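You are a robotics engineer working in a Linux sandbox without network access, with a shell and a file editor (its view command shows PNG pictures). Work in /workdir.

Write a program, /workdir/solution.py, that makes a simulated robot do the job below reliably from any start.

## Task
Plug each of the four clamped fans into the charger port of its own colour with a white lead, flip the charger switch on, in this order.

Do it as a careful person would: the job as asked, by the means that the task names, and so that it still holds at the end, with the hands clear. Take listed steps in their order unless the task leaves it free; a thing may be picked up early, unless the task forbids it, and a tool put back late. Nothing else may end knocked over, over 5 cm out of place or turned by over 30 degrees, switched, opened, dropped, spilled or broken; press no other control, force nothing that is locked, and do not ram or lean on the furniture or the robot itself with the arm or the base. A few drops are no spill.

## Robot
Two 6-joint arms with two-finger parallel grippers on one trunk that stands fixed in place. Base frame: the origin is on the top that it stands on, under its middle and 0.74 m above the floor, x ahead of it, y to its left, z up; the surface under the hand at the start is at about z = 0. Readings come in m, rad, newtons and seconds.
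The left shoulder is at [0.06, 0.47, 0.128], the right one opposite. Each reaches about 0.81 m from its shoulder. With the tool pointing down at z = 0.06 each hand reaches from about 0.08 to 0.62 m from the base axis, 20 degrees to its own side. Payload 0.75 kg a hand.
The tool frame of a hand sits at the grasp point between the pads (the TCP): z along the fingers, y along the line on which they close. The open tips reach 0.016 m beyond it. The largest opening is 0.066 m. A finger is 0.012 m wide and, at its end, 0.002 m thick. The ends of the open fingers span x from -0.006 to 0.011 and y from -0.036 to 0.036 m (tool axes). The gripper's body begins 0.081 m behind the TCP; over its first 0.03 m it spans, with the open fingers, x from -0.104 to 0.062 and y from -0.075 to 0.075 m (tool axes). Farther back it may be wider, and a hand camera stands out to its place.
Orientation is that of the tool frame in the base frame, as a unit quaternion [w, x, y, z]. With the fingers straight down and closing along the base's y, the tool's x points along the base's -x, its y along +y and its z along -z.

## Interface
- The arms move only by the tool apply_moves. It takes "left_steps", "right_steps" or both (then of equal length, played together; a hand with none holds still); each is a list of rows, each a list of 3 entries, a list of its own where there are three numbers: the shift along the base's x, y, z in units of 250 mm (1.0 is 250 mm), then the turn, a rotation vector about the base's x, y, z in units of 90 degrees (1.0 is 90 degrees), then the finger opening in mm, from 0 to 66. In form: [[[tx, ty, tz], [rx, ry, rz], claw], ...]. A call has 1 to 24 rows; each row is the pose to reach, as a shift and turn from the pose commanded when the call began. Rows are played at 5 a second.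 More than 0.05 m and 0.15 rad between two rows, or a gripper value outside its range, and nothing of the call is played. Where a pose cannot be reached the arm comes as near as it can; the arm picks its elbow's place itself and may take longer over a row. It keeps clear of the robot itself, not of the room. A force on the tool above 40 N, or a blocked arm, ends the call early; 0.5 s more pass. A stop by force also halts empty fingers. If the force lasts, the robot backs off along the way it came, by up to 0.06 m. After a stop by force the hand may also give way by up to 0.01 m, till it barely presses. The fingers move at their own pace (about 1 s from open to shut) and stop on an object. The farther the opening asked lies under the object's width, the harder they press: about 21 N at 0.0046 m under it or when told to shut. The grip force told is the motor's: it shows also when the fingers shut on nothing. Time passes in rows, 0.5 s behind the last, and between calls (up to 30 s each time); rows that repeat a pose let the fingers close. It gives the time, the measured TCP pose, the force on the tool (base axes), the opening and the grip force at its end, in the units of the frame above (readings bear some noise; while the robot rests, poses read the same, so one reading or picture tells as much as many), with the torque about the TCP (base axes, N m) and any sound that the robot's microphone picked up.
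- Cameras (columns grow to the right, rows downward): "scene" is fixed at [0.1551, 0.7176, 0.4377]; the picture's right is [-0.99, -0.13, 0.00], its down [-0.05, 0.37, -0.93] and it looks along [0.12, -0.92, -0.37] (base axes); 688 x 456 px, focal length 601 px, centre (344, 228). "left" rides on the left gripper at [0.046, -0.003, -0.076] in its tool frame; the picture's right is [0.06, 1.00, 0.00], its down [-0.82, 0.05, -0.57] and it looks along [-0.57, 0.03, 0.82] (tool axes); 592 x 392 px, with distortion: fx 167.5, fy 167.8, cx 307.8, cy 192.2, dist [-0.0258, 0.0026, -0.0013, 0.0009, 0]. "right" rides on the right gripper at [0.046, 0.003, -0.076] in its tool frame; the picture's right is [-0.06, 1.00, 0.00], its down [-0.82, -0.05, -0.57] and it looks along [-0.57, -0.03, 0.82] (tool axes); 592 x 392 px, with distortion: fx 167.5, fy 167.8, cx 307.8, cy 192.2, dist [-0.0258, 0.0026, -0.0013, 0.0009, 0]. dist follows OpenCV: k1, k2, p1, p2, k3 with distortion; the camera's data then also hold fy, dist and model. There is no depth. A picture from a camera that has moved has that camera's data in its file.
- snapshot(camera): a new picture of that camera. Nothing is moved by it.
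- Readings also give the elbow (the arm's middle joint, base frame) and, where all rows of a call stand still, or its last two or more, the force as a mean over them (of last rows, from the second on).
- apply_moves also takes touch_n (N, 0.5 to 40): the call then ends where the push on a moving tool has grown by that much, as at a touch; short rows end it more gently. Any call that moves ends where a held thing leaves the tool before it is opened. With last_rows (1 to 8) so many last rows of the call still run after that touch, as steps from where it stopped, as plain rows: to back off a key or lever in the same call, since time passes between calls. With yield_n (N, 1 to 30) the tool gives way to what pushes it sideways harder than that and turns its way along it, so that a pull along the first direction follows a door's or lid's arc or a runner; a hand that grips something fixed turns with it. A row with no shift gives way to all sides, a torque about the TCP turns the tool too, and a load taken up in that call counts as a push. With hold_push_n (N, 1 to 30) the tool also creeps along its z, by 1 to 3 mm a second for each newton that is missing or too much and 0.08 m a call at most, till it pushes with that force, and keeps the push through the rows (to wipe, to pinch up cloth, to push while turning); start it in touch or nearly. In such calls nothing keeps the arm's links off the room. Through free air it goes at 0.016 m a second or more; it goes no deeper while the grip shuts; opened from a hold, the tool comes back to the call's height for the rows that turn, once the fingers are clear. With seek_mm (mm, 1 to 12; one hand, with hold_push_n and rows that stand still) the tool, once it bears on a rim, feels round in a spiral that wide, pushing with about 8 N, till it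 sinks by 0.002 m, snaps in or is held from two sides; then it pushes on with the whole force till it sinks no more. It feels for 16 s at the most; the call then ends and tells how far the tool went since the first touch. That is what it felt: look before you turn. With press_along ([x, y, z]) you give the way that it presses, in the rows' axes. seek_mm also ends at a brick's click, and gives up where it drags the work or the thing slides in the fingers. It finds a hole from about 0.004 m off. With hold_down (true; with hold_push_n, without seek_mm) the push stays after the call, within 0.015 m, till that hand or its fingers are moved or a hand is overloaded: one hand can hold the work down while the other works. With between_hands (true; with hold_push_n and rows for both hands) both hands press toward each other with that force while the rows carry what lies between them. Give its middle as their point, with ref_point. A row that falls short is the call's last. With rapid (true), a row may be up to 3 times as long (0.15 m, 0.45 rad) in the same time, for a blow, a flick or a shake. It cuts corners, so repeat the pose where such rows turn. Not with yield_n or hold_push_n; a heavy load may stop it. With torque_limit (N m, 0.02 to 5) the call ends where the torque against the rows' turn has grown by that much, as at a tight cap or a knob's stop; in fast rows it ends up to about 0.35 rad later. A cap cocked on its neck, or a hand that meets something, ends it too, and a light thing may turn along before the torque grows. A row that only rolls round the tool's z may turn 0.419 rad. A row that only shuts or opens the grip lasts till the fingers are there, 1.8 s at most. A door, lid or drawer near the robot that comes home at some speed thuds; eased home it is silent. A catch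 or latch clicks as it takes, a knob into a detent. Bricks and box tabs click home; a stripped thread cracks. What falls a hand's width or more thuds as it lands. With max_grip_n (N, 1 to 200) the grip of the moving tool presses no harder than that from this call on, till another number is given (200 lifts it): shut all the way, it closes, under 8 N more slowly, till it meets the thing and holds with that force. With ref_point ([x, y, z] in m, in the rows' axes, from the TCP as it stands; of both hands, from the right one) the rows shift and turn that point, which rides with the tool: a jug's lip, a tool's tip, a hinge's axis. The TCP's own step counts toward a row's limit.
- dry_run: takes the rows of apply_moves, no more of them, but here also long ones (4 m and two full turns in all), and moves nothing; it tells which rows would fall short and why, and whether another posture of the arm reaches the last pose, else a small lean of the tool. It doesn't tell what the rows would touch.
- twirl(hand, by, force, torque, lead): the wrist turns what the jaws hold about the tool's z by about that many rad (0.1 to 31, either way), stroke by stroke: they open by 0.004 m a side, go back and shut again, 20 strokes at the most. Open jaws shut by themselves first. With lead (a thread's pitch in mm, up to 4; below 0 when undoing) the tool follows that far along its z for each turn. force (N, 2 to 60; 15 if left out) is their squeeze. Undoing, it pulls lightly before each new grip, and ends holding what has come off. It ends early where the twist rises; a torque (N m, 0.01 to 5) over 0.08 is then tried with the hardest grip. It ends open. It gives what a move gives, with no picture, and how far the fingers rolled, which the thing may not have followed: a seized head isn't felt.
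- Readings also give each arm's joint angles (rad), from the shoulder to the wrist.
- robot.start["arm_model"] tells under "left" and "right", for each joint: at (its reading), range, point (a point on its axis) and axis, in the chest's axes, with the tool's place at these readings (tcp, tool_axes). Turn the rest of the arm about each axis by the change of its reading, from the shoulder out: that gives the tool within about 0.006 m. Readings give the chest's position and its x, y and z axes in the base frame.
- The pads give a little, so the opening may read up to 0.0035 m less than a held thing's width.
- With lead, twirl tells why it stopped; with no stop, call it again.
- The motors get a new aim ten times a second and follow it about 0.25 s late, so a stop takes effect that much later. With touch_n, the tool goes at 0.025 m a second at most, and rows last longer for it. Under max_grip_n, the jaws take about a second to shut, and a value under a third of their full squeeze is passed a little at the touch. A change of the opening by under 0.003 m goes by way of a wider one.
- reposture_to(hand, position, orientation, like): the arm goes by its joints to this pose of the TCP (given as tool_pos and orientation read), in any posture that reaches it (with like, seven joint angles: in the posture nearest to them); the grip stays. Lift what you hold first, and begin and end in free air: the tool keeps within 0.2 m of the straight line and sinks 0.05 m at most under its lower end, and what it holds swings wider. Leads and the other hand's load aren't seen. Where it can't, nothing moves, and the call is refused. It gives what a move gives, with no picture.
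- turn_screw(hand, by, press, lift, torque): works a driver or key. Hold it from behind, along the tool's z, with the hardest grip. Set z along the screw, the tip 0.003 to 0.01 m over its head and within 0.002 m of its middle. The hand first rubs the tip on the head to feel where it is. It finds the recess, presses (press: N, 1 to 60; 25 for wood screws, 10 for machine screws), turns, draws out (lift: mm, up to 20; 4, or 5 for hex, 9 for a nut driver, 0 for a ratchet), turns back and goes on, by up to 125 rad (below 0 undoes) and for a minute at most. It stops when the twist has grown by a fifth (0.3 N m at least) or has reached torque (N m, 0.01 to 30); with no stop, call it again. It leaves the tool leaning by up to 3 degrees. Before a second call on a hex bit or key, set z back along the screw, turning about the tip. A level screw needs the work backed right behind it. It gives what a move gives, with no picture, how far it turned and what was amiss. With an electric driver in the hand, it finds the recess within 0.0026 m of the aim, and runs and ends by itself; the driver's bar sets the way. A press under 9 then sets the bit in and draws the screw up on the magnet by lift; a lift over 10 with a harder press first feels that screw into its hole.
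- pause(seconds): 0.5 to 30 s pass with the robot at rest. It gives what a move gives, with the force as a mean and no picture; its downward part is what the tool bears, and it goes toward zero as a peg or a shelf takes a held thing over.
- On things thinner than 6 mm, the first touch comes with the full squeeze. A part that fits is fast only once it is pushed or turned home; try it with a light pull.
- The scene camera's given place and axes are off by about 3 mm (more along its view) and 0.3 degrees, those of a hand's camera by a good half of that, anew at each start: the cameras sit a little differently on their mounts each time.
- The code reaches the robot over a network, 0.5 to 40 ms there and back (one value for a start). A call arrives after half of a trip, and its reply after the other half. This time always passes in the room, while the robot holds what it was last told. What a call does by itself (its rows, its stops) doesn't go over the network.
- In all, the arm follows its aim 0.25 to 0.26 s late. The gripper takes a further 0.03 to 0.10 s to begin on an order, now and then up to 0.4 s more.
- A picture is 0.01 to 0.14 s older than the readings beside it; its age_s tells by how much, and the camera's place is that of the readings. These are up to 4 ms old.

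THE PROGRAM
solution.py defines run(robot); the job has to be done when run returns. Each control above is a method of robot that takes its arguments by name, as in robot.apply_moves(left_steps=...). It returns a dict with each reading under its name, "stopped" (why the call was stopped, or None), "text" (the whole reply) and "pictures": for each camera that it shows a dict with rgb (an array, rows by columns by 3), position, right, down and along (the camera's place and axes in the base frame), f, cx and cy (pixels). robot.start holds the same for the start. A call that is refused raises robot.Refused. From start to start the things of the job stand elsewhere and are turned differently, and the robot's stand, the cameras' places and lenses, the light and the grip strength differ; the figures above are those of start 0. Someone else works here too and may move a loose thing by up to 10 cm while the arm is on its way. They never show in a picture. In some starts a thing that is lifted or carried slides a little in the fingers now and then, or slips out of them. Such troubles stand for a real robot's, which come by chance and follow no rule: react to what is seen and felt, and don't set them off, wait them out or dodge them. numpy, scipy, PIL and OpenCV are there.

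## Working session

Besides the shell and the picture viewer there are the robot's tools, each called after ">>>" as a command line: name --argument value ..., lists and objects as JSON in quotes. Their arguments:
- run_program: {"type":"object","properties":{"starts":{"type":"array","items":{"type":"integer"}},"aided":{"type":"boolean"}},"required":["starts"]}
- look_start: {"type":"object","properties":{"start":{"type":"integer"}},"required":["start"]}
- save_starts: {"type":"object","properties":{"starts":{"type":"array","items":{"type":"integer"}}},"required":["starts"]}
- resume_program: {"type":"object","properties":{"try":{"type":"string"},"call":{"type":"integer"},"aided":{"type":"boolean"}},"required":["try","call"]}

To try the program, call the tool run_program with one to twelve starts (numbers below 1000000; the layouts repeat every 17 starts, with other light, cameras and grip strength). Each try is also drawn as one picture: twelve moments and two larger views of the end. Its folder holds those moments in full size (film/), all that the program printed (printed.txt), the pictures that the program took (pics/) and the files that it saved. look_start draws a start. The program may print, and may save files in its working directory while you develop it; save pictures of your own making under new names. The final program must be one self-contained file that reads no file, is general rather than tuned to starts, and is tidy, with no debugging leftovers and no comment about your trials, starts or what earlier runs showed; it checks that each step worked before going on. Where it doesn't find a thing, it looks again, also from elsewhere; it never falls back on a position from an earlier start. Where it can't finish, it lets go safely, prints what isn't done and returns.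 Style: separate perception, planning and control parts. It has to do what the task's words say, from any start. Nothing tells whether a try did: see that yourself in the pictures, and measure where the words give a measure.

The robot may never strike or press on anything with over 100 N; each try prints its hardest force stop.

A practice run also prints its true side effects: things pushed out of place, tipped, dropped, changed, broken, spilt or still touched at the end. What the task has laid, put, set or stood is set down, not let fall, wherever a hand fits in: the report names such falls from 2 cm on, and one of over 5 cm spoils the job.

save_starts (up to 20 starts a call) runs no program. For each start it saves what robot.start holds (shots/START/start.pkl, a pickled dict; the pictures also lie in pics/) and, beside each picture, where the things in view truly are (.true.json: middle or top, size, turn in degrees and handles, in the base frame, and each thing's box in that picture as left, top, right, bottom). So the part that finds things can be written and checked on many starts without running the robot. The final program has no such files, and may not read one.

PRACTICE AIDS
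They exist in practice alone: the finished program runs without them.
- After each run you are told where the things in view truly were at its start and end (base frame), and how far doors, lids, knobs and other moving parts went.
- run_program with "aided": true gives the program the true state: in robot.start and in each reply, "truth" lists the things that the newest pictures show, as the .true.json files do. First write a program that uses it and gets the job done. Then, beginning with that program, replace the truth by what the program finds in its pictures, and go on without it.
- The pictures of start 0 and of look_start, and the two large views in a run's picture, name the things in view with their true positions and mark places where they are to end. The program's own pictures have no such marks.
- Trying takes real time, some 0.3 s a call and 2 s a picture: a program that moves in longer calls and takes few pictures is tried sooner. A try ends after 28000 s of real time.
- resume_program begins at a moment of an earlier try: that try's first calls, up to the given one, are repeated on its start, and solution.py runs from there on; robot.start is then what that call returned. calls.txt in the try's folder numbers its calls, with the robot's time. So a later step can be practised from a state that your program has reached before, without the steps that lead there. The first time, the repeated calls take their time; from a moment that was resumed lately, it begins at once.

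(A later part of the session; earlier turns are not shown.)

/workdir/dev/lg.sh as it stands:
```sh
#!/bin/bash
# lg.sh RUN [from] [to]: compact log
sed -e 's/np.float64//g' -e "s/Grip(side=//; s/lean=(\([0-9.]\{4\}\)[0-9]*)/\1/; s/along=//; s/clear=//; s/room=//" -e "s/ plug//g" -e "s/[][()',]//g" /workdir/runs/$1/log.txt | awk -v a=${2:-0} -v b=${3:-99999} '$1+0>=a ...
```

>>> run_program --starts '[102,103,104,105,106,107,108,109,110]'

```text
start 102: the program ran to its end; ended at 550 s after 372 calls; force stops 0; side effects: none; picture: runs/019_start102/film.png
truly, at the start (base frame, m): charging lead middle [0.244, 0.113, 0.002]; wide plug middle [0.351, 0.098, 0.005], turned -74.0 degrees; narrow plug middle [0.325, 0.184, 0.005], turned -74.0 degrees; charging lead middle [0.21, -0.088, 0.002]; wide plug middle [0.303, -0.143, 0.005], turned -96.0 degrees; narrow plug middle [0.312, -0.053, 0.005], turned -96.0 degrees; charging lead middle [0.313, -0.236, 0.002]; wide plug middle [0.384, -0.154, 0.005], turned -65.0 degrees; narrow plug middle [0.421, -0.236, 0.005], turned -65.0 degrees; charging lead middle [0.242, -0.387, 0.002]; wide plug middle [0.317, -0.307, 0.005], turned -67.0 degrees; narrow plug middle [0.35, -0.391, 0.005], turned -67.0 degrees; charger switch middle [0.503, -0.143, 0.064], turned to -0.0 degrees (shut 0.0, open 24.0); control board middle [0.263, 0.345, 0.032], turned -90.0 degrees; blue key middle [0.353, 0.35, 0.006], turned -90.0 degrees
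truly, at the end (base frame, m): charging lead middle [0.358, 0.059, 0.021]; wide plug middle [0.436, -0.058, 0.033], turned -91.0 degrees; narrow plug middle [0.435, 0.175, 0.049], turned -90.0 degrees; charging lead middle [0.347, -0.009, 0.021]; wide plug middle [0.436, -0.101, 0.033], turned -90.0 degrees; narrow plug middle [0.435, 0.079, 0.049], turned -89.0 degrees; charging lead middle [0.355, -0.129, 0.023]; wide plug middle [0.436, -0.017, 0.033], turned -90.0 degrees; narrow plug middle [0.435, -0.24, 0.049], turned -90.0 degrees; charging lead middle [0.348, -0.239, 0.023]; wide plug middle [0.436, -0.143, 0.033], turned -90.0 degrees; narrow plug middle [0.435, -0.335, 0.049], turned -90.0 degrees; charger switch middle [0.504, -0.143, 0.064], turned to 24.0 degrees (shut 0.0, open 24.0); electric cross screwdriver middle [0.492, 0.443, 0.159], turned -90.0 degrees; blue key middle [0.353, 0.35, 0.006], turned -90.0 degrees; orange key middle [0.353, 0.4, 0.006], turned -90.0 degrees
truly, parts that move: charger switch turns from 0 (shut) to 24 (open) degrees: -0 at the start, -0 to 24 on the way, 24 at the end; way bar (green end pushed in: it drives in; red: o slides from -5 (shut) to 5 (open) mm: 5 at the start, 5 to 5 on the way, 5 at the end; electric cross screwdriver shaft turns from 0 (shut) to 360 (open) degrees: 0 at the start, 0 to 0 on the way, 0 at the end
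All four fans are connected and the charger is on.
calls 372 real s 644 cpu 90

start 103: the program ran to its end; ended at 649 s after 417 calls; force stops 0; side effects: none; picture: runs/019_start103/film.png
truly, at the start (base frame, m): charging lead middle [0.249, 0.049, 0.003]; wide plug middle [0.311, -0.04, 0.006], turned -121.0 degrees; narrow plug middle [0.357, 0.038, 0.005], turned -121.0 degrees; charging lead middle [0.268, -0.061, 0.002]; wide plug middle [0.361, -0.118, 0.005], turned -99.0 degrees; narrow plug middle [0.371, -0.029, 0.005], turned -97.0 degrees; charging lead middle [0.292, -0.167, 0.002]; wide plug middle [0.4, -0.178, 0.005], turned -120.0 degrees; narrow plug middle [0.353, -0.255, 0.005], turned -121.0 degrees; charging lead middle [0.239, -0.368, 0.002]; wide plug middle [0.325, -0.301, 0.005], turned -77.0 degrees; narrow plug middle [0.344, -0.389, 0.005], turned -77.0 degrees; charger switch middle [0.503, -0.193, 0.064], turned to -0.0 degrees (shut 0.0, open 24.0); electric cross screwdriver middle [0.492, 0.393, 0.159], turned -90.0 degrees; cross screwdriver middle [0.493, 0.476, 0.101], turned -90.0 degrees; corner cap middle [0.41, 0.485, 0.006], turned -90.0 degrees
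truly, at the end (base frame, m): charging lead middle [0.356, 0.009, 0.025]; wide plug middle [0.436, -0.109, 0.033], turned -90.0 degrees; narrow plug middle [0.435, 0.124, 0.049], turned -89.0 degrees; charging lead middle [0.347, -0.059, 0.022]; wide plug middle [0.436, -0.151, 0.033], turned -90.0 degrees; narrow plug middle [0.435, 0.03, 0.049], turned -90.0 degrees; charging lead middle [0.355, -0.179, 0.02]; wide plug middle [0.436, -0.067, 0.033], turned -90.0 degrees; narrow plug middle [0.435, -0.29, 0.049], turned -90.0 degrees; charging lead middle [0.349, -0.289, 0.023]; wide plug middle [0.436, -0.193, 0.033], turned -90.0 degrees; narrow plug middle [0.435, -0.385, 0.049], turned -90.0 degrees; charger switch middle [0.504, -0.193, 0.064], turned to 24.0 degrees (shut 0.0, open 24.0); control board middle [0.263, 0.295, 0.032], turned -90.0 degrees; orange cell middle [0.263, 0.385, 0.014], turned -90.0 degrees; orange cell middle [0.263, 0.43, 0.014], turned -90.0 degrees
truly, parts that move: charger switch turns from 0 (shut) to 24 (open) degrees: -0 at the start, -0 to 24 on the way, 24 at the end; way bar (green end pushed in: it drives in; red: o slides from -5 (shut) to 5 (open) mm: 5 at the start, 5 to 5 on the way, 5 at the end
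All four fans are connected and the charger is on.
calls 417 real s 749 cpu 124

start 104: the program ran to its end; ended at 820 s after 506 calls; force stops 0; side effects: none; picture: runs/019_start104/film.png
truly, at the start (base frame, m): charging lead middle [0.329, 0.256, 0.002]; wide plug middle [0.397, 0.172, 0.005], turned -117.0 degrees; narrow plug middle [0.437, 0.253, 0.005], turned -117.0 degrees; charging lead middle [0.238, -0.066, 0.002]; wide plug middle [0.308, -0.148, 0.005], turned -116.0 degrees; narrow plug middle [0.346, -0.066, 0.005], turned -117.0 degrees; charging lead middle [0.296, -0.109, 0.003]; wide plug middle [0.405, -0.121, 0.005], turned -121.0 degrees; narrow plug middle [0.356, -0.197, 0.005], turned -120.0 degrees; charging lead middle [0.33, -0.398, 0.002]; wide plug middle [0.388, -0.306, 0.005], turned -57.0 degrees; narrow plug middle [0.436, -0.383, 0.005], turned -57.0 degrees; charger switch middle [0.503, -0.143, 0.064], turned to -0.0 degrees (shut 0.0, open 24.0); blue key middle [0.353, 0.35, 0.006], turned -90.0 degrees; control board middle [0.263, 0.345, 0.032], turned -90.0 degrees; corner cap middle [0.41, 0.385, 0.006], turned -90.0 degrees
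truly, at the end (base frame, m): charging lead middle [0.356, 0.058, 0.029]; wide plug middle [0.436, -0.058, 0.033], turned -90.0 degrees; narrow plug middle [0.435, 0.175, 0.049], turned -89.0 degrees; charging lead middle [0.347, -0.009, 0.02]; wide plug middle [0.436, -0.1, 0.033], turned -90.0 degrees; narrow plug middle [0.435, 0.08, 0.049], turned -89.0 degrees; charging lead middle [0.354, -0.13, 0.022]; wide plug middle [0.435, -0.017, 0.033], turned -88.0 degrees; narrow plug middle [0.435, -0.239, 0.049], turned -91.0 degrees; charging lead middle [0.348, -0.239, 0.023]; wide plug middle [0.436, -0.143, 0.033], turned -90.0 degrees; narrow plug middle [0.435, -0.335, 0.049], turned -90.0 degrees; charger switch middle [0.504, -0.143, 0.064], turned to 24.0 degrees (shut 0.0, open 24.0); control board middle [0.263, 0.345, 0.032], turned -90.0 degrees; orange cell middle [0.263, 0.435, 0.014], turned -90.0 degrees; orange cell middle [0.263, 0.48, 0.014], turned -90.0 degrees
truly, parts that move: charger switch turns from 0 (shut) to 24 (open) degrees: -0 at the start, -0 to 24 on the way, 24 at the end; way bar (green end pushed in: it drives in; red: o slides from -5 (shut) to 5 (open) mm: 5 at the start, 5 to 5 on the way, 5 at the end
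All four fans are connected and the charger is on.
calls 506 real s 948 cpu 196

start 105: the program ran to its end; ended at 818 s after 511 calls; force stops 0; side effects: none; picture: runs/019_start105/film.png
truly, at the start (base frame, m): charging lead middle [0.194, 0.086, 0.003]; wide plug middle [0.301, 0.058, 0.005], turned -80.0 degrees; narrow plug middle [0.28, 0.154, 0.005], turned -77.0 degrees; charging lead middle [0.318, 0.03, 0.002]; wide plug middle [0.399, -0.043, 0.005], turned -107.0 degrees; narrow plug middle [0.424, 0.044, 0.005], turned -107.0 degrees; charging lead middle [0.29, -0.246, 0.002]; wide plug middle [0.353, -0.157, 0.005], turned -59.0 degrees; narrow plug middle [0.397, -0.235, 0.005], turned -59.0 degrees; charging lead middle [0.192, -0.2, 0.003]; wide plug middle [0.293, -0.159, 0.005], turned -92.0 degrees; narrow plug middle [0.286, -0.25, 0.005], turned -92.0 degrees; charger switch middle [0.503, -0.143, 0.064], turned to -0.0 degrees (shut 0.0, open 24.0); control board middle [0.263, 0.345, 0.032], turned -90.0 degrees; blue key middle [0.353, 0.35, 0.006], turned -90.0 degrees; corner cap middle [0.41, 0.385, 0.006], turned -90.0 degrees
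truly, at the end (base frame, m): charging lead middle [0.356, 0.058, 0.027]; wide plug middle [0.435, -0.058, 0.033], turned -90.0 degrees; narrow plug middle [0.435, 0.175, 0.049], turned -90.0 degrees; charging lead middle [0.347, -0.008, 0.02]; wide plug middle [0.436, -0.1, 0.033], turned -90.0 degrees; narrow plug middle [0.435, 0.08, 0.049], turned -89.0 degrees; charging lead middle [0.349, -0.239, 0.021]; wide plug middle [0.436, -0.143, 0.033], turned -90.0 degrees; narrow plug middle [0.435, -0.335, 0.049], turned -90.0 degrees; charging lead middle [0.353, -0.127, 0.026]; wide plug middle [0.436, -0.017, 0.032], turned -89.0 degrees; narrow plug middle [0.435, -0.24, 0.049], turned -90.0 degrees; charger switch middle [0.504, -0.143, 0.064], turned to 24.0 degrees (shut 0.0, open 24.0); orange cell middle [0.263, 0.435, 0.014], turned -90.0 degrees; orange cell middle [0.263, 0.48, 0.014], turned -90.0 degrees; blue key middle [0.353, 0.35, 0.006], turned -90.0 degrees
truly, parts that move: charger switch turns from 0 (shut) to 24 (open) degrees: -0 at the start, -0 to 24 on the way, 24 at the end; way bar (green end pushed in: it drives in; red: o slides from -5 (shut) to 5 (open) mm: 5 at the start, 5 to 5 on the way, 5 at the end
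Trying again: the fingers don't come down to the table
All four fans are connected and the charger is on.
calls 511 real s 935 cpu 196

start 106: the program ran to its end; ended at 722 s after 454 calls; force stops 0; side effects: none; picture: runs/019_start106/film.png
truly, at the start (base frame, m): charging lead middle [0.22, 0.088, 0.002]; wide plug middle [0.323, 0.058, 0.005], turned -83.0 degrees; narrow plug middle [0.312, 0.148, 0.005], turned -84.0 degrees; charging lead middle [0.277, 0.077, 0.003]; wide plug middle [0.346, -0.007, 0.005], turned -113.0 degrees; narrow plug middle [0.385, 0.076, 0.005], turned -119.0 degrees; charging lead middle [0.285, -0.083, 0.002]; wide plug middle [0.392, -0.062, 0.005], turned -103.0 degrees; narrow plug middle [0.37, -0.149, 0.005], turned -103.0 degrees; charging lead middle [0.258, -0.309, 0.002]; wide plug middle [0.324, -0.222, 0.005], turned -61.0 degrees; narrow plug middle [0.366, -0.302, 0.005], turned -61.0 degrees; charger switch middle [0.503, -0.093, 0.064], turned to -0.0 degrees (shut 0.0, open 24.0); control board middle [0.263, 0.395, 0.032], turned -90.0 degrees; blue key middle [0.353, 0.4, 0.006], turned -90.0 degrees; corner cap middle [0.41, 0.435, 0.006], turned -90.0 degrees
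truly, at the end (base frame, m): charging lead middle [0.357, 0.11, 0.023]; wide plug middle [0.436, -0.009, 0.033], turned -91.0 degrees; narrow plug middle [0.435, 0.225, 0.049], turned -90.0 degrees; charging lead middle [0.348, 0.043, 0.022]; wide plug middle [0.436, -0.051, 0.033], turned -90.0 degrees; narrow plug middle [0.435, 0.13, 0.049], turned -90.0 degrees; charging lead middle [0.356, -0.079, 0.02]; wide plug middle [0.436, 0.033, 0.033], turned -90.0 degrees; narrow plug middle [0.435, -0.19, 0.049], turned -90.0 degrees; charging lead middle [0.348, -0.189, 0.022]; wide plug middle [0.436, -0.093, 0.033], turned -90.0 degrees; narrow plug middle [0.435, -0.285, 0.049], turned -90.0 degrees; charger switch middle [0.504, -0.093, 0.064], turned to 24.0 degrees (shut 0.0, open 24.0); control board middle [0.263, 0.395, 0.032], turned -90.0 degrees; orange cell middle [0.263, 0.485, 0.014], turned -90.0 degrees; blue key middle [0.353, 0.4, 0.006], turned -90.0 degrees
truly, parts that move: charger switch turns from 0 (shut) to 24 (open) degrees: -0 at the start, -0 to 24 on the way, 24 at the end; way bar (green end pushed in: it drives in; red: o slides from -5 (shut) to 5 (open) mm: 5 at the start, 5 to 5 on the way, 5 at the end
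All four fans are connected and the charger is on.
calls 454 real s 826 cpu 156

start 107: the program ran to its end; ended at 855 s after 530 calls; force stops 0; side effects: none; picture: runs/019_start107/film.png
truly, at the start (base frame, m): charging lead middle [0.32, 0.131, 0.006]; wide plug middle [0.424, 0.092, 0.005], turned -82.0 degrees; narrow plug middle [0.411, 0.181, 0.005], turned -82.0 degrees; charging lead middle [0.264, 0.053, 0.002]; wide plug middle [0.36, 0.001, 0.005], turned -94.0 degrees; narrow plug middle [0.365, 0.091, 0.005], turned -94.0 degrees; charging lead middle [0.279, -0.113, 0.002]; wide plug middle [0.388, -0.108, 0.005], turned -112.0 degrees; narrow plug middle [0.353, -0.191, 0.005], turned -112.0 degrees; charging lead middle [0.313, -0.399, 0.002]; wide plug middle [0.365, -0.304, 0.005], turned -53.0 degrees; narrow plug middle [0.419, -0.376, 0.005], turned -53.0 degrees; charger switch middle [0.503, -0.143, 0.064], turned to -0.0 degrees (shut 0.0, open 24.0); control board middle [0.263, 0.345, 0.032], turned -90.0 degrees; blue key middle [0.353, 0.35, 0.006], turned -90.0 degrees
truly, at the end (base frame, m): charging lead middle [0.356, 0.062, 0.03]; wide plug middle [0.436, -0.059, 0.033], turned -90.0 degrees; narrow plug middle [0.435, 0.175, 0.049], turned -90.0 degrees; charging lead middle [0.347, -0.008, 0.021]; wide plug middle [0.436, -0.101, 0.033], turned -90.0 degrees; narrow plug middle [0.435, 0.079, 0.049], turned -89.0 degrees; charging lead middle [0.355, -0.13, 0.021]; wide plug middle [0.436, -0.017, 0.033], turned -89.0 degrees; narrow plug middle [0.435, -0.24, 0.049], turned -90.0 degrees; charging lead middle [0.348, -0.239, 0.023]; wide plug middle [0.436, -0.143, 0.033], turned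 -90.0 degrees; narrow plug middle [0.435, -0.335, 0.049], turned -90.0 degrees; charger switch middle [0.504, -0.143, 0.064], turned to 24.0 degrees (shut 0.0, open 24.0); control board middle [0.263, 0.345, 0.032], turned -90.0 degrees; orange cell middle [0.263, 0.435, 0.014], turned -90.0 degrees; orange cell middle [0.263, 0.48, 0.014], turned -90.0 degrees
truly, parts that move: charger switch turns from 0 (shut) to 24 (open) degrees: -0 at the start, -0 to 24 on the way, 24 at the end; way bar (green end pushed in: it drives in; red: o slides from -5 (shut) to 5 (open) mm: 5 at the start, 5 to 5 on the way, 5 at the end
All four fans are connected and the charger is on.
calls 530 real s 981 cpu 200

start 108: the program ran to its end; ended at 670 s after 429 calls; force stops 0; side effects: none; picture: runs/019_start108/film.png
truly, at the start (base frame, m): charging lead middle [0.242, 0.215, 0.002]; wide plug middle [0.315, 0.134, 0.005], turned -114.0 degrees; narrow plug middle [0.35, 0.217, 0.005], turned -114.0 degrees; charging lead middle [0.287, -0.115, 0.002]; wide plug middle [0.389, -0.152, 0.005], turned -86.0 degrees; narrow plug middle [0.381, -0.063, 0.005], turned -86.0 degrees; charging lead middle [0.297, -0.158, 0.003]; wide plug middle [0.392, -0.104, 0.005], turned -85.0 degrees; narrow plug middle [0.399, -0.194, 0.005], turned -85.0 degrees; charging lead middle [0.329, -0.406, 0.002]; wide plug middle [0.381, -0.31, 0.005], turned -53.0 degrees; narrow plug middle [0.434, -0.383, 0.005], turned -53.0 degrees; charger switch middle [0.503, -0.143, 0.064], turned to -0.0 degrees (shut 0.0, open 24.0); blue key middle [0.353, 0.35, 0.006], turned -90.0 degrees; control board middle [0.263, 0.345, 0.032], turned -90.0 degrees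; corner cap middle [0.41, 0.385, 0.006], turned -90.0 degrees
truly, at the end (base frame, m): charging lead middle [0.355, 0.058, 0.027]; wide plug middle [0.436, -0.058, 0.032], turned -91.0 degrees; narrow plug middle [0.435, 0.175, 0.049], turned -90.0 degrees; charging lead middle [0.347, -0.009, 0.021]; wide plug middle [0.436, -0.1, 0.033], turned -90.0 degrees; narrow plug middle [0.435, 0.08, 0.049], turned -90.0 degrees; charging lead middle [0.356, -0.129, 0.02]; wide plug middle [0.436, -0.017, 0.033], turned -90.0 degrees; narrow plug middle [0.435, -0.24, 0.049], turned -90.0 degrees; charging lead middle [0.349, -0.239, 0.021]; wide plug middle [0.436, -0.142, 0.033], turned -90.0 degrees; narrow plug middle [0.435, -0.335, 0.049], turned -90.0 degrees; charger switch middle [0.504, -0.143, 0.064], turned to 24.0 degrees (shut 0.0, open 24.0); control board middle [0.263, 0.345, 0.032], turned -90.0 degrees; electric cross screwdriver middle [0.492, 0.443, 0.159], turned -90.0 degrees; blue key middle [0.353, 0.35, 0.006], turned -90.0 degrees
truly, parts that move: charger switch turns from 0 (shut) to 24 (open) degrees: -0 at the start, -0 to 24 on the way, 24 at the end; electric cross screwdriver shaft turns from 0 (shut) to 360 (open) degrees: 0 at the start, 0 to 0 on the way, 0 at the end; way bar (green end pushed in: it drives in; red: o slides from -5 (shut) to 5 (open) mm: 5 at the start, 5 to 5 on the way, 5 at the end
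All four fans are connected and the charger is on.
calls 429 real s 737 cpu 132

start 109: the program ran to its end; ended at 644 s after 411 calls; force stops 0; side effects: none; picture: runs/019_start109/film.png
truly, at the start (base frame, m): charging lead middle [0.232, 0.195, 0.002]; wide plug middle [0.34, 0.206, 0.005], turned -60.0 degrees; narrow plug middle [0.294, 0.283, 0.005], turned -60.0 degrees; charging lead middle [0.255, 0.053, 0.002]; wide plug middle [0.363, 0.039, 0.005], turned -73.0 degrees; narrow plug middle [0.336, 0.125, 0.005], turned -73.0 degrees; charging lead middle [0.227, -0.109, 0.002]; wide plug middle [0.325, -0.062, 0.005], turned -89.0 degrees; narrow plug middle [0.326, -0.152, 0.005], turned -89.0 degrees; charging lead middle [0.236, -0.291, 0.002]; wide plug middle [0.302, -0.204, 0.005], turned -61.0 degrees; narrow plug middle [0.344, -0.283, 0.005], turned -61.0 degrees; charger switch middle [0.453, -0.093, 0.064], turned to -0.0 degrees (shut 0.0, open 24.0); control board middle [0.213, 0.395, 0.032], turned -90.0 degrees; blue key middle [0.303, 0.4, 0.006], turned -90.0 degrees; electric cross screwdriver middle [0.442, 0.493, 0.159], turned -90.0 degrees
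truly, at the end (base frame, m): charging lead middle [0.306, 0.108, 0.029]; wide plug middle [0.386, -0.009, 0.033], turned -91.0 degrees; narrow plug middle [0.385, 0.225, 0.05], turned -90.0 degrees; charging lead middle [0.297, 0.041, 0.02]; wide plug middle [0.386, -0.051, 0.033], turned -90.0 degrees; narrow plug middle [0.385, 0.13, 0.049], turned -89.0 degrees; charging lead middle [0.303, -0.079, 0.024]; wide plug middle [0.386, 0.033, 0.033], turned -89.0 degrees; narrow plug middle [0.385, -0.189, 0.049], turned -91.0 degrees; charging lead middle [0.299, -0.19, 0.021]; wide plug middle [0.386, -0.093, 0.033], turned -90.0 degrees; narrow plug middle [0.385, -0.285, 0.049], turned -90.0 degrees; charger switch middle [0.454, -0.093, 0.064], turned to 24.0 degrees (shut 0.0, open 24.0); control board middle [0.213, 0.395, 0.032], turned -90.0 degrees; electric cross screwdriver middle [0.442, 0.493, 0.159], turned -90.0 degrees; orange cell middle [0.213, 0.485, 0.014], turned -90.0 degrees
truly, parts that move: charger switch turns from 0 (shut) to 24 (open) degrees: -0 at the start, -0 to 24 on the way, 24 at the end; way bar (green end pushed in: it drives in; red: o slides from -5 (shut) to 5 (open) mm: 5 at the start, 5 to 5 on the way, 5 at the end
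All four fans are connected and the charger is on.
calls 411 real s 735 cpu 121

start 110: the program ran to its end; ended at 548 s after 358 calls; force stops 0; side effects: none; picture: runs/019_start110/film.png
truly, at the start (base frame, m): charging lead middle [0.189, 0.262, 0.002]; wide plug middle [0.277, 0.197, 0.005], turned -102.0 degrees; narrow plug middle [0.294, 0.285, 0.005], turned -102.0 degrees; charging lead middle [0.231, 0.143, 0.002]; wide plug middle [0.302, 0.061, 0.005], turned -114.0 degrees; narrow plug middle [0.338, 0.143, 0.005], turned -114.0 degrees; charging lead middle [0.269, -0.068, 0.002]; wide plug middle [0.375, -0.088, 0.005], turned -125.0 degrees; narrow plug middle [0.323, -0.161, 0.005], turned -125.0 degrees; charging lead middle [0.21, -0.238, 0.002]; wide plug middle [0.318, -0.246, 0.005], turned -118.0 degrees; narrow plug middle [0.275, -0.324, 0.005], turned -118.0 degrees; charger switch middle [0.453, -0.093, 0.064], turned to -0.0 degrees (shut 0.0, open 24.0); blue key middle [0.303, 0.4, 0.006], turned -90.0 degrees; control board middle [0.213, 0.395, 0.032], turned -90.0 degrees; electric cross screwdriver middle [0.442, 0.493, 0.159], turned -90.0 degrees
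truly, at the end (base frame, m): charging lead middle [0.306, 0.109, 0.027]; wide plug middle [0.386, -0.009, 0.032], turned -91.0 degrees; narrow plug middle [0.385, 0.225, 0.049], turned -90.0 degrees; charging lead middle [0.297, 0.041, 0.021]; wide plug middle [0.386, -0.051, 0.034], turned -90.0 degrees; narrow plug middle [0.385, 0.13, 0.049], turned -90.0 degrees; charging lead middle [0.305, -0.079, 0.02]; wide plug middle [0.386, 0.033, 0.033], turned -90.0 degrees; narrow plug middle [0.385, -0.189, 0.049], turned -91.0 degrees; charging lead middle [0.298, -0.189, 0.023]; wide plug middle [0.386, -0.093, 0.033], turned -90.0 degrees; narrow plug middle [0.385, -0.285, 0.049], turned -90.0 degrees; charger switch middle [0.454, -0.093, 0.064], turned to 24.0 degrees (shut 0.0, open 24.0); electric cross screwdriver middle [0.442, 0.493, 0.159], turned -90.0 degrees; orange cell middle [0.213, 0.485, 0.014], turned -90.0 degrees; blue key middle [0.303, 0.4, 0.006], turned -90.0 degrees
truly, parts that move: charger switch turns from 0 (shut) to 24 (open) degrees: -0 at the start, -0 to 24 on the way, 24 at the end
All four fans are connected and the charger is on.
calls 358 real s 629 cpu 97
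```

```bash
cd /workdir; cmp <(cat src/*.py) <(cat bak/src_019/*.py) && echo same; python dev/aims.py '019_*'; a=$(grep "come down" runs/019_start105/log.txt | head -1 | cut -d' ' -f1); W=150 dev/lg.sh 019_start105 $((a-14)) $((a+45)) | grep -v "joins\|order"
```

```text
same
narrow left purple 9 9
narrow left yellow 9 10
narrow right pink 9 9
narrow right blue 9 12
wide right purple 6 7
wide right yellow 8 8
wide right pink 9 11
wide right blue 9 10
418 survey purple narrow wide {} blue narrow wide {} pink wide {n: 0.325 -0.198 -8 0.83} yellow narrow wide {}
418 option pink narrow 2.2 narrow False
418 STEP pink narrow narrow 0.325 -0.198 0.004 right 0.20 -3 1.3 4.5 None {}
421 fit 0.81 -0.6 -0.5 0.5 -30.8 3.4 23. 
421 grip 9.01 right 0.20 -3 1.3 4.5
424 fit 0.81 -0.4 0.1 0.2 -0.3 5.1 1.8
430 down -2.4 -2.5 -4.6 -5.4 -1.5 37.7
430 PRINT Trying again: the fingers dont come down to the table
440 survey purple narrow wide {} blue narrow wide {} pink wide {n: 0.327 -0.201 -46 0.84} yellow narrow wide {}
440 option pink narrow 4.4 cable True
453 survey purple narrow wide {} blue narrow wide {} pink wide {n: 0.326 -0.201 -45 0.89} yellow narrow wide {}
453 option pink narrow 1.2 narrow False
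453 STEP pink narrow narrow 0.326 -0.201 0.004 right 0.20 -3 1.3 4.5 None {}
456 fit 0.84 0.3 -0.6 0.2 -28.7 -0.6 6.6
456 grip 1.28 right 0.20 -3 1.3 4.5
459 fit 0.88 0.1 0.1 0.1 31.6 9.2 -3.8
462 down 0.1 0.5 -0.3 0.9 0.7 3.9
463 shut 0.012 0.3 1.8 10.7
464 held 0.81 0.4 -0.2 5.4 149
465 carried 0.0119 0.1 0.7 3.2 None
467 held 0.84 0.1 -0.1 -6.8 219
470 held 0.94 0.1 -0.1 -2.7 238
472 aim -0.6 0.3 -2.4 -0.8 0.2
473 push 1.4/1.5 | 3.4/5.8 | 4.9/9.8
```

>>> run_program --starts '[111,112,113,114,115,116,117,118]'

```text
start 111: the program ran to its end; ended at 835 s after 534 calls; force stops 0; side effects: none; picture: runs/020_start111/film.png
truly, at the start (base frame, m): charging lead middle [0.224, 0.079, 0.003]; wide plug middle [0.319, 0.026, 0.005], turned -95.0 degrees; narrow plug middle [0.325, 0.115, 0.005], turned -95.0 degrees; charging lead middle [0.293, 0.039, 0.002]; wide plug middle [0.381, -0.025, 0.005], turned -101.0 degrees; narrow plug middle [0.397, 0.064, 0.005], turned -101.0 degrees; charging lead middle [0.267, -0.206, 0.003]; wide plug middle [0.349, -0.139, 0.005], turned -79.0 degrees; narrow plug middle [0.377, -0.227, 0.005], turned -77.0 degrees; charging lead middle [0.253, -0.222, 0.002]; wide plug middle [0.352, -0.179, 0.005], turned -86.0 degrees; narrow plug middle [0.35, -0.269, 0.005], turned -91.0 degrees; charger switch middle [0.503, -0.143, 0.064], turned to -0.0 degrees (shut 0.0, open 24.0); blue key middle [0.353, 0.35, 0.006], turned -90.0 degrees; control board middle [0.263, 0.345, 0.032], turned -90.0 degrees; corner cap middle [0.41, 0.385, 0.006], turned -90.0 degrees
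truly, at the end (base frame, m): charging lead middle [0.356, 0.059, 0.027]; wide plug middle [0.436, -0.058, 0.033], turned -91.0 degrees; narrow plug middle [0.435, 0.175, 0.049], turned -90.0 degrees; charging lead middle [0.347, -0.009, 0.02]; wide plug middle [0.436, -0.1, 0.033], turned -90.0 degrees; narrow plug middle [0.435, 0.08, 0.049], turned -90.0 degrees; charging lead middle [0.354, -0.129, 0.026]; wide plug middle [0.436, -0.017, 0.033], turned -89.0 degrees; narrow plug middle [0.435, -0.24, 0.049], turned -90.0 degrees; charging lead middle [0.349, -0.239, 0.021]; wide plug middle [0.436, -0.143, 0.033], turned -90.0 degrees; narrow plug middle [0.435, -0.335, 0.049], turned -90.0 degrees; charger switch middle [0.504, -0.143, 0.064], turned to 24.0 degrees (shut 0.0, open 24.0); control board middle [0.263, 0.345, 0.032], turned -90.0 degrees; orange cell middle [0.263, 0.435, 0.014], turned -90.0 degrees; orange cell middle [0.263, 0.48, 0.014], turned -90.0 degrees
truly, parts that move: charger switch turns from 0 (shut) to 24 (open) degrees: -0 at the start, -0 to 24 on the way, 24 at the end; way bar (green end pushed in: it drives in; red: o slides from -5 (shut) to 5 (open) mm: 5 at the start, 5 to 5 on the way, 5 at the end
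All four fans are connected and the charger is on.
calls 534 real s 883 cpu 176

start 112: the program ran to its end; ended at 715 s after 454 calls; force stops 0; side effects: none; picture: runs/020_start112/film.png
truly, at the start (base frame, m): charging lead middle [0.252, 0.056, 0.003]; wide plug middle [0.35, 0.008, 0.005], turned -92.0 degrees; narrow plug middle [0.351, 0.098, 0.005], turned -92.0 degrees; charging lead middle [0.33, 0.001, 0.002]; wide plug middle [0.427, -0.047, 0.005], turned -91.0 degrees; narrow plug middle [0.429, 0.043, 0.005], turned -92.0 degrees; charging lead middle [0.31, -0.175, 0.002]; wide plug middle [0.41, -0.135, 0.005], turned -93.0 degrees; narrow plug middle [0.405, -0.225, 0.005], turned -93.0 degrees; charging lead middle [0.181, -0.187, 0.003]; wide plug middle [0.29, -0.184, 0.005], turned -113.0 degrees; narrow plug middle [0.254, -0.267, 0.005], turned -113.0 degrees; charger switch middle [0.503, -0.143, 0.064], turned to -0.0 degrees (shut 0.0, open 24.0); control board middle [0.263, 0.345, 0.032], turned -90.0 degrees; blue key middle [0.353, 0.35, 0.006], turned -90.0 degrees; corner cap middle [0.41, 0.385, 0.006], turned -90.0 degrees
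truly, at the end (base frame, m): charging lead middle [0.357, 0.059, 0.025]; wide plug middle [0.436, -0.059, 0.033], turned -90.0 degrees; narrow plug middle [0.435, 0.174, 0.049], turned -89.0 degrees; charging lead middle [0.347, -0.009, 0.022]; wide plug middle [0.436, -0.101, 0.034], turned -90.0 degrees; narrow plug middle [0.435, 0.08, 0.05], turned -90.0 degrees; charging lead middle [0.355, -0.13, 0.021]; wide plug middle [0.436, -0.017, 0.033], turned -89.0 degrees; narrow plug middle [0.435, -0.239, 0.049], turned -91.0 degrees; charging lead middle [0.348, -0.239, 0.023]; wide plug middle [0.436, -0.143, 0.034], turned -90.0 degrees; narrow plug middle [0.435, -0.335, 0.049], turned -90.0 degrees; charger switch middle [0.504, -0.143, 0.064], turned to 24.0 degrees (shut 0.0, open 24.0); control board middle [0.263, 0.345, 0.032], turned -90.0 degrees; orange cell middle [0.263, 0.435, 0.014], turned -90.0 degrees; orange cell middle [0.263, 0.48, 0.014], turned -90.0 degrees
truly, parts that move: charger switch turns from 0 (shut) to 24 (open) degrees: -0 at the start, -0 to 24 on the way, 24 at the end; way bar (green end pushed in: it drives in; red: o slides from -5 (shut) to 5 (open) mm: 5 at the start, 5 to 5 on the way, 5 at the end
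All four fans are connected and the charger is on.
calls 454 real s 749 cpu 152

start 113: the program ran to its end; ended at 665 s after 427 calls; force stops 0; side effects: none; picture: runs/020_start113/film.png
truly, at the start (base frame, m): charging lead middle [0.335, 0.247, 0.002]; wide plug middle [0.415, 0.173, 0.005], turned -108.0 degrees; narrow plug middle [0.442, 0.259, 0.005], turned -108.0 degrees; charging lead middle [0.232, -0.01, 0.002]; wide plug middle [0.335, -0.044, 0.005], turned -84.0 degrees; narrow plug middle [0.325, 0.045, 0.005], turned -84.0 degrees; charging lead middle [0.271, -0.221, 0.002]; wide plug middle [0.343, -0.14, 0.005], turned -66.0 degrees; narrow plug middle [0.378, -0.222, 0.005], turned -66.0 degrees; charging lead middle [0.341, -0.425, 0.002]; wide plug middle [0.409, -0.341, 0.005], turned -63.0 degrees; narrow plug middle [0.448, -0.422, 0.005], turned -64.0 degrees; charger switch middle [0.503, -0.143, 0.064], turned to -0.0 degrees (shut 0.0, open 24.0); blue key middle [0.353, 0.35, 0.006], turned -90.0 degrees; control board middle [0.263, 0.345, 0.032], turned -90.0 degrees; corner cap middle [0.41, 0.385, 0.006], turned -90.0 degrees
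truly, at the end (base frame, m): charging lead middle [0.356, 0.059, 0.029]; wide plug middle [0.436, -0.059, 0.034], turned -90.0 degrees; narrow plug middle [0.435, 0.175, 0.049], turned -90.0 degrees; charging lead middle [0.347, -0.009, 0.02]; wide plug middle [0.436, -0.101, 0.033], turned -90.0 degrees; narrow plug middle [0.435, 0.08, 0.049], turned -90.0 degrees; charging lead middle [0.354, -0.13, 0.021]; wide plug middle [0.436, -0.017, 0.032], turned -89.0 degrees; narrow plug middle [0.435, -0.24, 0.049], turned -90.0 degrees; charging lead middle [0.348, -0.24, 0.022]; wide plug middle [0.436, -0.143, 0.033], turned -90.0 degrees; narrow plug middle [0.435, -0.335, 0.049], turned -90.0 degrees; charger switch middle [0.504, -0.143, 0.064], turned to 24.0 degrees (shut 0.0, open 24.0); control board middle [0.263, 0.345, 0.032], turned -90.0 degrees; electric cross screwdriver middle [0.492, 0.443, 0.159], turned -90.0 degrees; blue key middle [0.353, 0.35, 0.006], turned -90.0 degrees
truly, parts that move: charger switch turns from 0 (shut) to 24 (open) degrees: -0 at the start, -0 to 24 on the way, 24 at the end
All four fans are connected and the charger is on.
calls 427 real s 710 cpu 134

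start 114: the program ran to its end; ended at 817 s after 515 calls; force stops 0; side effects: none; picture: runs/020_start114/film.png
truly, at the start (base frame, m): charging lead middle [0.183, 0.146, 0.003]; wide plug middle [0.279, 0.094, 0.006], turned -94.0 degrees; narrow plug middle [0.284, 0.184, 0.005], turned -94.0 degrees; charging lead middle [0.286, 0.091, 0.002]; wide plug middle [0.355, 0.006, 0.005], turned -116.0 degrees; narrow plug middle [0.394, 0.088, 0.005], turned -116.0 degrees; charging lead middle [0.283, -0.131, 0.003]; wide plug middle [0.369, -0.066, 0.005], turned -77.0 degrees; narrow plug middle [0.388, -0.154, 0.005], turned -77.0 degrees; charging lead middle [0.188, -0.166, 0.002]; wide plug middle [0.295, -0.149, 0.005], turned -105.0 degrees; narrow plug middle [0.271, -0.235, 0.005], turned -105.0 degrees; charger switch middle [0.503, -0.143, 0.064], turned to -0.0 degrees (shut 0.0, open 24.0); control board middle [0.263, 0.345, 0.032], turned -90.0 degrees; blue key middle [0.353, 0.35, 0.006], turned -90.0 degrees
truly, at the end (base frame, m): charging lead middle [0.355, 0.059, 0.028]; wide plug middle [0.436, -0.058, 0.033], turned -90.0 degrees; narrow plug middle [0.435, 0.175, 0.049], turned -89.0 degrees; charging lead middle [0.347, -0.008, 0.021]; wide plug middle [0.436, -0.1, 0.033], turned -91.0 degrees; narrow plug middle [0.435, 0.079, 0.049], turned -88.0 degrees; charging lead middle [0.355, -0.13, 0.02]; wide plug middle [0.436, -0.017, 0.033], turned -89.0 degrees; narrow plug middle [0.435, -0.24, 0.049], turned -90.0 degrees; charging lead middle [0.349, -0.239, 0.023]; wide plug middle [0.436, -0.143, 0.034], turned -90.0 degrees; narrow plug middle [0.435, -0.335, 0.049], turned -90.0 degrees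; charger switch middle [0.504, -0.143, 0.064], turned to 24.0 degrees (shut 0.0, open 24.0); control board middle [0.263, 0.345, 0.032], turned -90.0 degrees; blue key middle [0.353, 0.35, 0.006], turned -90.0 degrees; electric cross screwdriver middle [0.492, 0.443, 0.159], turned -90.0 degrees
truly, parts that move: charger switch turns from 0 (shut) to 24 (open) degrees: -0 at the start, -0 to 24 on the way, 24 at the end; electric cross screwdriver shaft turns from 0 (shut) to 360 (open) degrees: 0 at the start, 0 to 0 on the way, 0 at the end; way bar (green end pushed in: it drives in; red: o slides from -5 (shut) to 5 (open) mm: 5 at the start, 5 to 5 on the way, 5 at the end
All four fans are connected and the charger is on.
calls 515 real s 835 cpu 162

start 115: the program ran to its end; ended at 664 s after 429 calls; force stops 0; side effects: none; picture: runs/020_start115/film.png
truly, at the start (base frame, m): charging lead middle [0.219, 0.068, 0.002]; wide plug middle [0.323, 0.035, 0.005], turned -83.0 degrees; narrow plug middle [0.311, 0.125, 0.005], turned -83.0 degrees; charging lead middle [0.308, -0.096, 0.002]; wide plug middle [0.398, -0.156, 0.005], turned -99.0 degrees; narrow plug middle [0.412, -0.067, 0.005], turned -99.0 degrees; charging lead middle [0.29, -0.221, 0.002]; wide plug middle [0.398, -0.208, 0.005], turned -108.0 degrees; narrow plug middle [0.37, -0.293, 0.005], turned -108.0 degrees; charging lead middle [0.264, -0.476, 0.002]; wide plug middle [0.348, -0.407, 0.005], turned -75.0 degrees; narrow plug middle [0.37, -0.494, 0.005], turned -75.0 degrees; charger switch middle [0.503, -0.243, 0.064], turned to -0.0 degrees (shut 0.0, open 24.0); cross screwdriver middle [0.493, 0.426, 0.101], turned -90.0 degrees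; electric cross screwdriver middle [0.492, 0.343, 0.159], turned -90.0 degrees; way bar (green end pushed in: it drives in; red: o middle [0.487, 0.343, 0.108], slid to 0.005 (shut -0.005, open 0.005)
truly, at the end (base frame, m): charging lead middle [0.356, -0.041, 0.028]; wide plug middle [0.436, -0.159, 0.033], turned -90.0 degrees; narrow plug middle [0.435, 0.075, 0.049], turned -89.0 degrees; charging lead middle [0.347, -0.109, 0.021]; wide plug middle [0.436, -0.2, 0.033], turned -90.0 degrees; narrow plug middle [0.435, -0.02, 0.049], turned -89.0 degrees; charging lead middle [0.356, -0.229, 0.02]; wide plug middle [0.436, -0.116, 0.033], turned -90.0 degrees; narrow plug middle [0.435, -0.34, 0.049], turned -90.0 degrees; charging lead middle [0.349, -0.339, 0.023]; wide plug middle [0.436, -0.243, 0.034], turned -90.0 degrees; narrow plug middle [0.435, -0.435, 0.049], turned -90.0 degrees; charger switch middle [0.504, -0.243, 0.064], turned to 24.0 degrees (shut 0.0, open 24.0); orange cell middle [0.263, 0.38, 0.014], turned -90.0 degrees; orange cell middle [0.263, 0.335, 0.014], turned -90.0 degrees; control board middle [0.263, 0.245, 0.032], turned -90.0 degrees
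truly, parts that move: charger switch turns from 0 (shut) to 24 (open) degrees: -0 at the start, -0 to 24 on the way, 24 at the end; way bar (green end pushed in: it drives in; red: o slides from -5 (shut) to 5 (open) mm: 5 at the start, 5 to 5 on the way, 5 at the end
All four fans are connected and the charger is on.
calls 429 real s 699 cpu 115

start 116: the program ran to its end; ended at 648 s after 417 calls; force stops 0; side effects: none; picture: runs/020_start116/film.png
truly, at the start (base frame, m): charging lead middle [0.25, 0.185, 0.002]; wide plug middle [0.339, 0.123, 0.005], turned -100.0 degrees; narrow plug middle [0.354, 0.212, 0.005], turned -100.0 degrees; charging lead middle [0.249, 0.03, 0.002]; wide plug middle [0.348, -0.016, 0.005], turned -90.0 degrees; narrow plug middle [0.347, 0.074, 0.005], turned -91.0 degrees; charging lead middle [0.263, -0.132, 0.002]; wide plug middle [0.35, -0.066, 0.005], turned -77.0 degrees; narrow plug middle [0.368, -0.154, 0.005], turned -77.0 degrees; charging lead middle [0.247, -0.394, 0.002]; wide plug middle [0.314, -0.309, 0.005], turned -63.0 degrees; narrow plug middle [0.354, -0.389, 0.005], turned -63.0 degrees; charger switch middle [0.503, -0.143, 0.064], turned to -0.0 degrees (shut 0.0, open 24.0); blue key middle [0.353, 0.35, 0.006], turned -90.0 degrees; control board middle [0.263, 0.345, 0.032], turned -90.0 degrees; corner cap middle [0.41, 0.385, 0.006], turned -90.0 degrees
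truly, at the end (base frame, m): charging lead middle [0.356, 0.058, 0.026]; wide plug middle [0.436, -0.058, 0.033], turned -90.0 degrees; narrow plug middle [0.435, 0.175, 0.048], turned -90.0 degrees; charging lead middle [0.347, -0.009, 0.021]; wide plug middle [0.436, -0.101, 0.033], turned -90.0 degrees; narrow plug middle [0.435, 0.08, 0.049], turned -90.0 degrees; charging lead middle [0.355, -0.13, 0.02]; wide plug middle [0.436, -0.017, 0.033], turned -89.0 degrees; narrow plug middle [0.435, -0.24, 0.049], turned -90.0 degrees; charging lead middle [0.349, -0.239, 0.022]; wide plug middle [0.436, -0.143, 0.033], turned -90.0 degrees; narrow plug middle [0.435, -0.335, 0.049], turned -90.0 degrees; charger switch middle [0.504, -0.143, 0.064], turned to 24.0 degrees (shut 0.0, open 24.0); control board middle [0.263, 0.345, 0.032], turned -90.0 degrees; orange cell middle [0.263, 0.435, 0.014], turned -90.0 degrees; orange cell middle [0.263, 0.48, 0.014], turned -90.0 degrees
truly, parts that move: charger switch turns from 0 (shut) to 24 (open) degrees: -0 at the start, -0 to 24 on the way, 24 at the end
All four fans are connected and the charger is on.
calls 417 real s 714 cpu 131

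start 117: the program ran to its end; ended at 616 s after 399 calls; force stops 0; side effects: none; picture: runs/020_start117/film.png
truly, at the start (base frame, m): charging lead middle [0.242, 0.02, 0.002]; wide plug middle [0.348, -0.004, 0.005], turned -78.0 degrees; narrow plug middle [0.328, 0.084, 0.005], turned -78.0 degrees; charging lead middle [0.211, -0.083, 0.003]; wide plug middle [0.296, -0.149, 0.005], turned -104.0 degrees; narrow plug middle [0.316, -0.062, 0.005], turned -103.0 degrees; charging lead middle [0.289, -0.131, 0.002]; wide plug middle [0.395, -0.111, 0.005], turned -103.0 degrees; narrow plug middle [0.373, -0.198, 0.005], turned -103.0 degrees; charging lead middle [0.307, -0.319, 0.002]; wide plug middle [0.392, -0.251, 0.005], turned -76.0 degrees; narrow plug middle [0.413, -0.339, 0.005], turned -76.0 degrees; charger switch middle [0.503, -0.143, 0.064], turned to -0.0 degrees (shut 0.0, open 24.0); blue key middle [0.353, 0.35, 0.006], turned -90.0 degrees; control board middle [0.263, 0.345, 0.032], turned -90.0 degrees; corner cap middle [0.41, 0.385, 0.006], turned -90.0 degrees
truly, at the end (base frame, m): charging lead middle [0.358, 0.06, 0.021]; wide plug middle [0.436, -0.058, 0.033], turned -90.0 degrees; narrow plug middle [0.435, 0.175, 0.049], turned -90.0 degrees; charging lead middle [0.347, -0.009, 0.021]; wide plug middle [0.436, -0.101, 0.033], turned -90.0 degrees; narrow plug middle [0.435, 0.08, 0.049], turned -90.0 degrees; charging lead middle [0.353, -0.128, 0.025]; wide plug middle [0.436, -0.017, 0.033], turned -90.0 degrees; narrow plug middle [0.434, -0.239, 0.049], turned -91.0 degrees; charging lead middle [0.349, -0.24, 0.021]; wide plug middle [0.436, -0.143, 0.033], turned -90.0 degrees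; narrow plug middle [0.435, -0.335, 0.049], turned -90.0 degrees; charger switch middle [0.504, -0.143, 0.064], turned to 24.0 degrees (shut 0.0, open 24.0); control board middle [0.263, 0.345, 0.032], turned -90.0 degrees; blue key middle [0.353, 0.35, 0.006], turned -90.0 degrees; electric cross screwdriver middle [0.492, 0.443, 0.159], turned -90.0 degrees
truly, parts that move: charger switch turns from 0 (shut) to 24 (open) degrees: -0 at the start, -0 to 24 on the way, 24 at the end; way bar (green end pushed in: it drives in; red: o slides from -5 (shut) to 5 (open) mm: 5 at the start, 5 to 5 on the way, 5 at the end
All four fans are connected and the charger is on.
calls 399 real s 682 cpu 120

start 118: the program ran to its end; ended at 605 s after 402 calls; force stops 0; side effects: none; picture: runs/020_start118/film.png
truly, at the start (base frame, m): charging lead middle [0.294, 0.167, 0.002]; wide plug middle [0.401, 0.152, 0.005], turned -73.0 degrees; narrow plug middle [0.374, 0.238, 0.005], turned -73.0 degrees; charging lead middle [0.227, 0.007, 0.002]; wide plug middle [0.292, -0.08, 0.005], turned -119.0 degrees; narrow plug middle [0.334, -0.001, 0.005], turned -119.0 degrees; charging lead middle [0.266, -0.214, 0.002]; wide plug middle [0.336, -0.131, 0.005], turned -64.0 degrees; narrow plug middle [0.374, -0.213, 0.005], turned -64.0 degrees; charging lead middle [0.265, -0.38, 0.002]; wide plug middle [0.332, -0.295, 0.005], turned -63.0 degrees; narrow plug middle [0.372, -0.376, 0.005], turned -63.0 degrees; charger switch middle [0.503, -0.143, 0.064], turned to -0.0 degrees (shut 0.0, open 24.0); control board middle [0.263, 0.345, 0.032], turned -90.0 degrees; blue key middle [0.353, 0.35, 0.006], turned -90.0 degrees; corner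 cap middle [0.41, 0.385, 0.006], turned -90.0 degrees
truly, at the end (base frame, m): charging lead middle [0.355, 0.059, 0.028]; wide plug middle [0.436, -0.059, 0.033], turned -90.0 degrees; narrow plug middle [0.435, 0.175, 0.049], turned -90.0 degrees; charging lead middle [0.347, -0.008, 0.02]; wide plug middle [0.436, -0.101, 0.033], turned -90.0 degrees; narrow plug middle [0.435, 0.08, 0.049], turned -90.0 degrees; charging lead middle [0.355, -0.13, 0.022]; wide plug middle [0.436, -0.017, 0.033], turned -89.0 degrees; narrow plug middle [0.435, -0.24, 0.049], turned -90.0 degrees; charging lead middle [0.348, -0.24, 0.023]; wide plug middle [0.436, -0.143, 0.033], turned -90.0 degrees; narrow plug middle [0.435, -0.335, 0.049], turned -90.0 degrees; charger switch middle [0.504, -0.143, 0.064], turned to 24.0 degrees (shut 0.0, open 24.0); control board middle [0.263, 0.345, 0.032], turned -90.0 degrees; orange cell middle [0.263, 0.435, 0.014], turned -90.0 degrees; orange cell middle [0.263, 0.48, 0.014], turned -90.0 degrees
truly, parts that move: charger switch turns from 0 (shut) to 24 (open) degrees: -0 at the start, -0 to 24 on the way, 24 at the end
All four fans are connected and the charger is on.
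calls 402 real s 660 cpu 110
```

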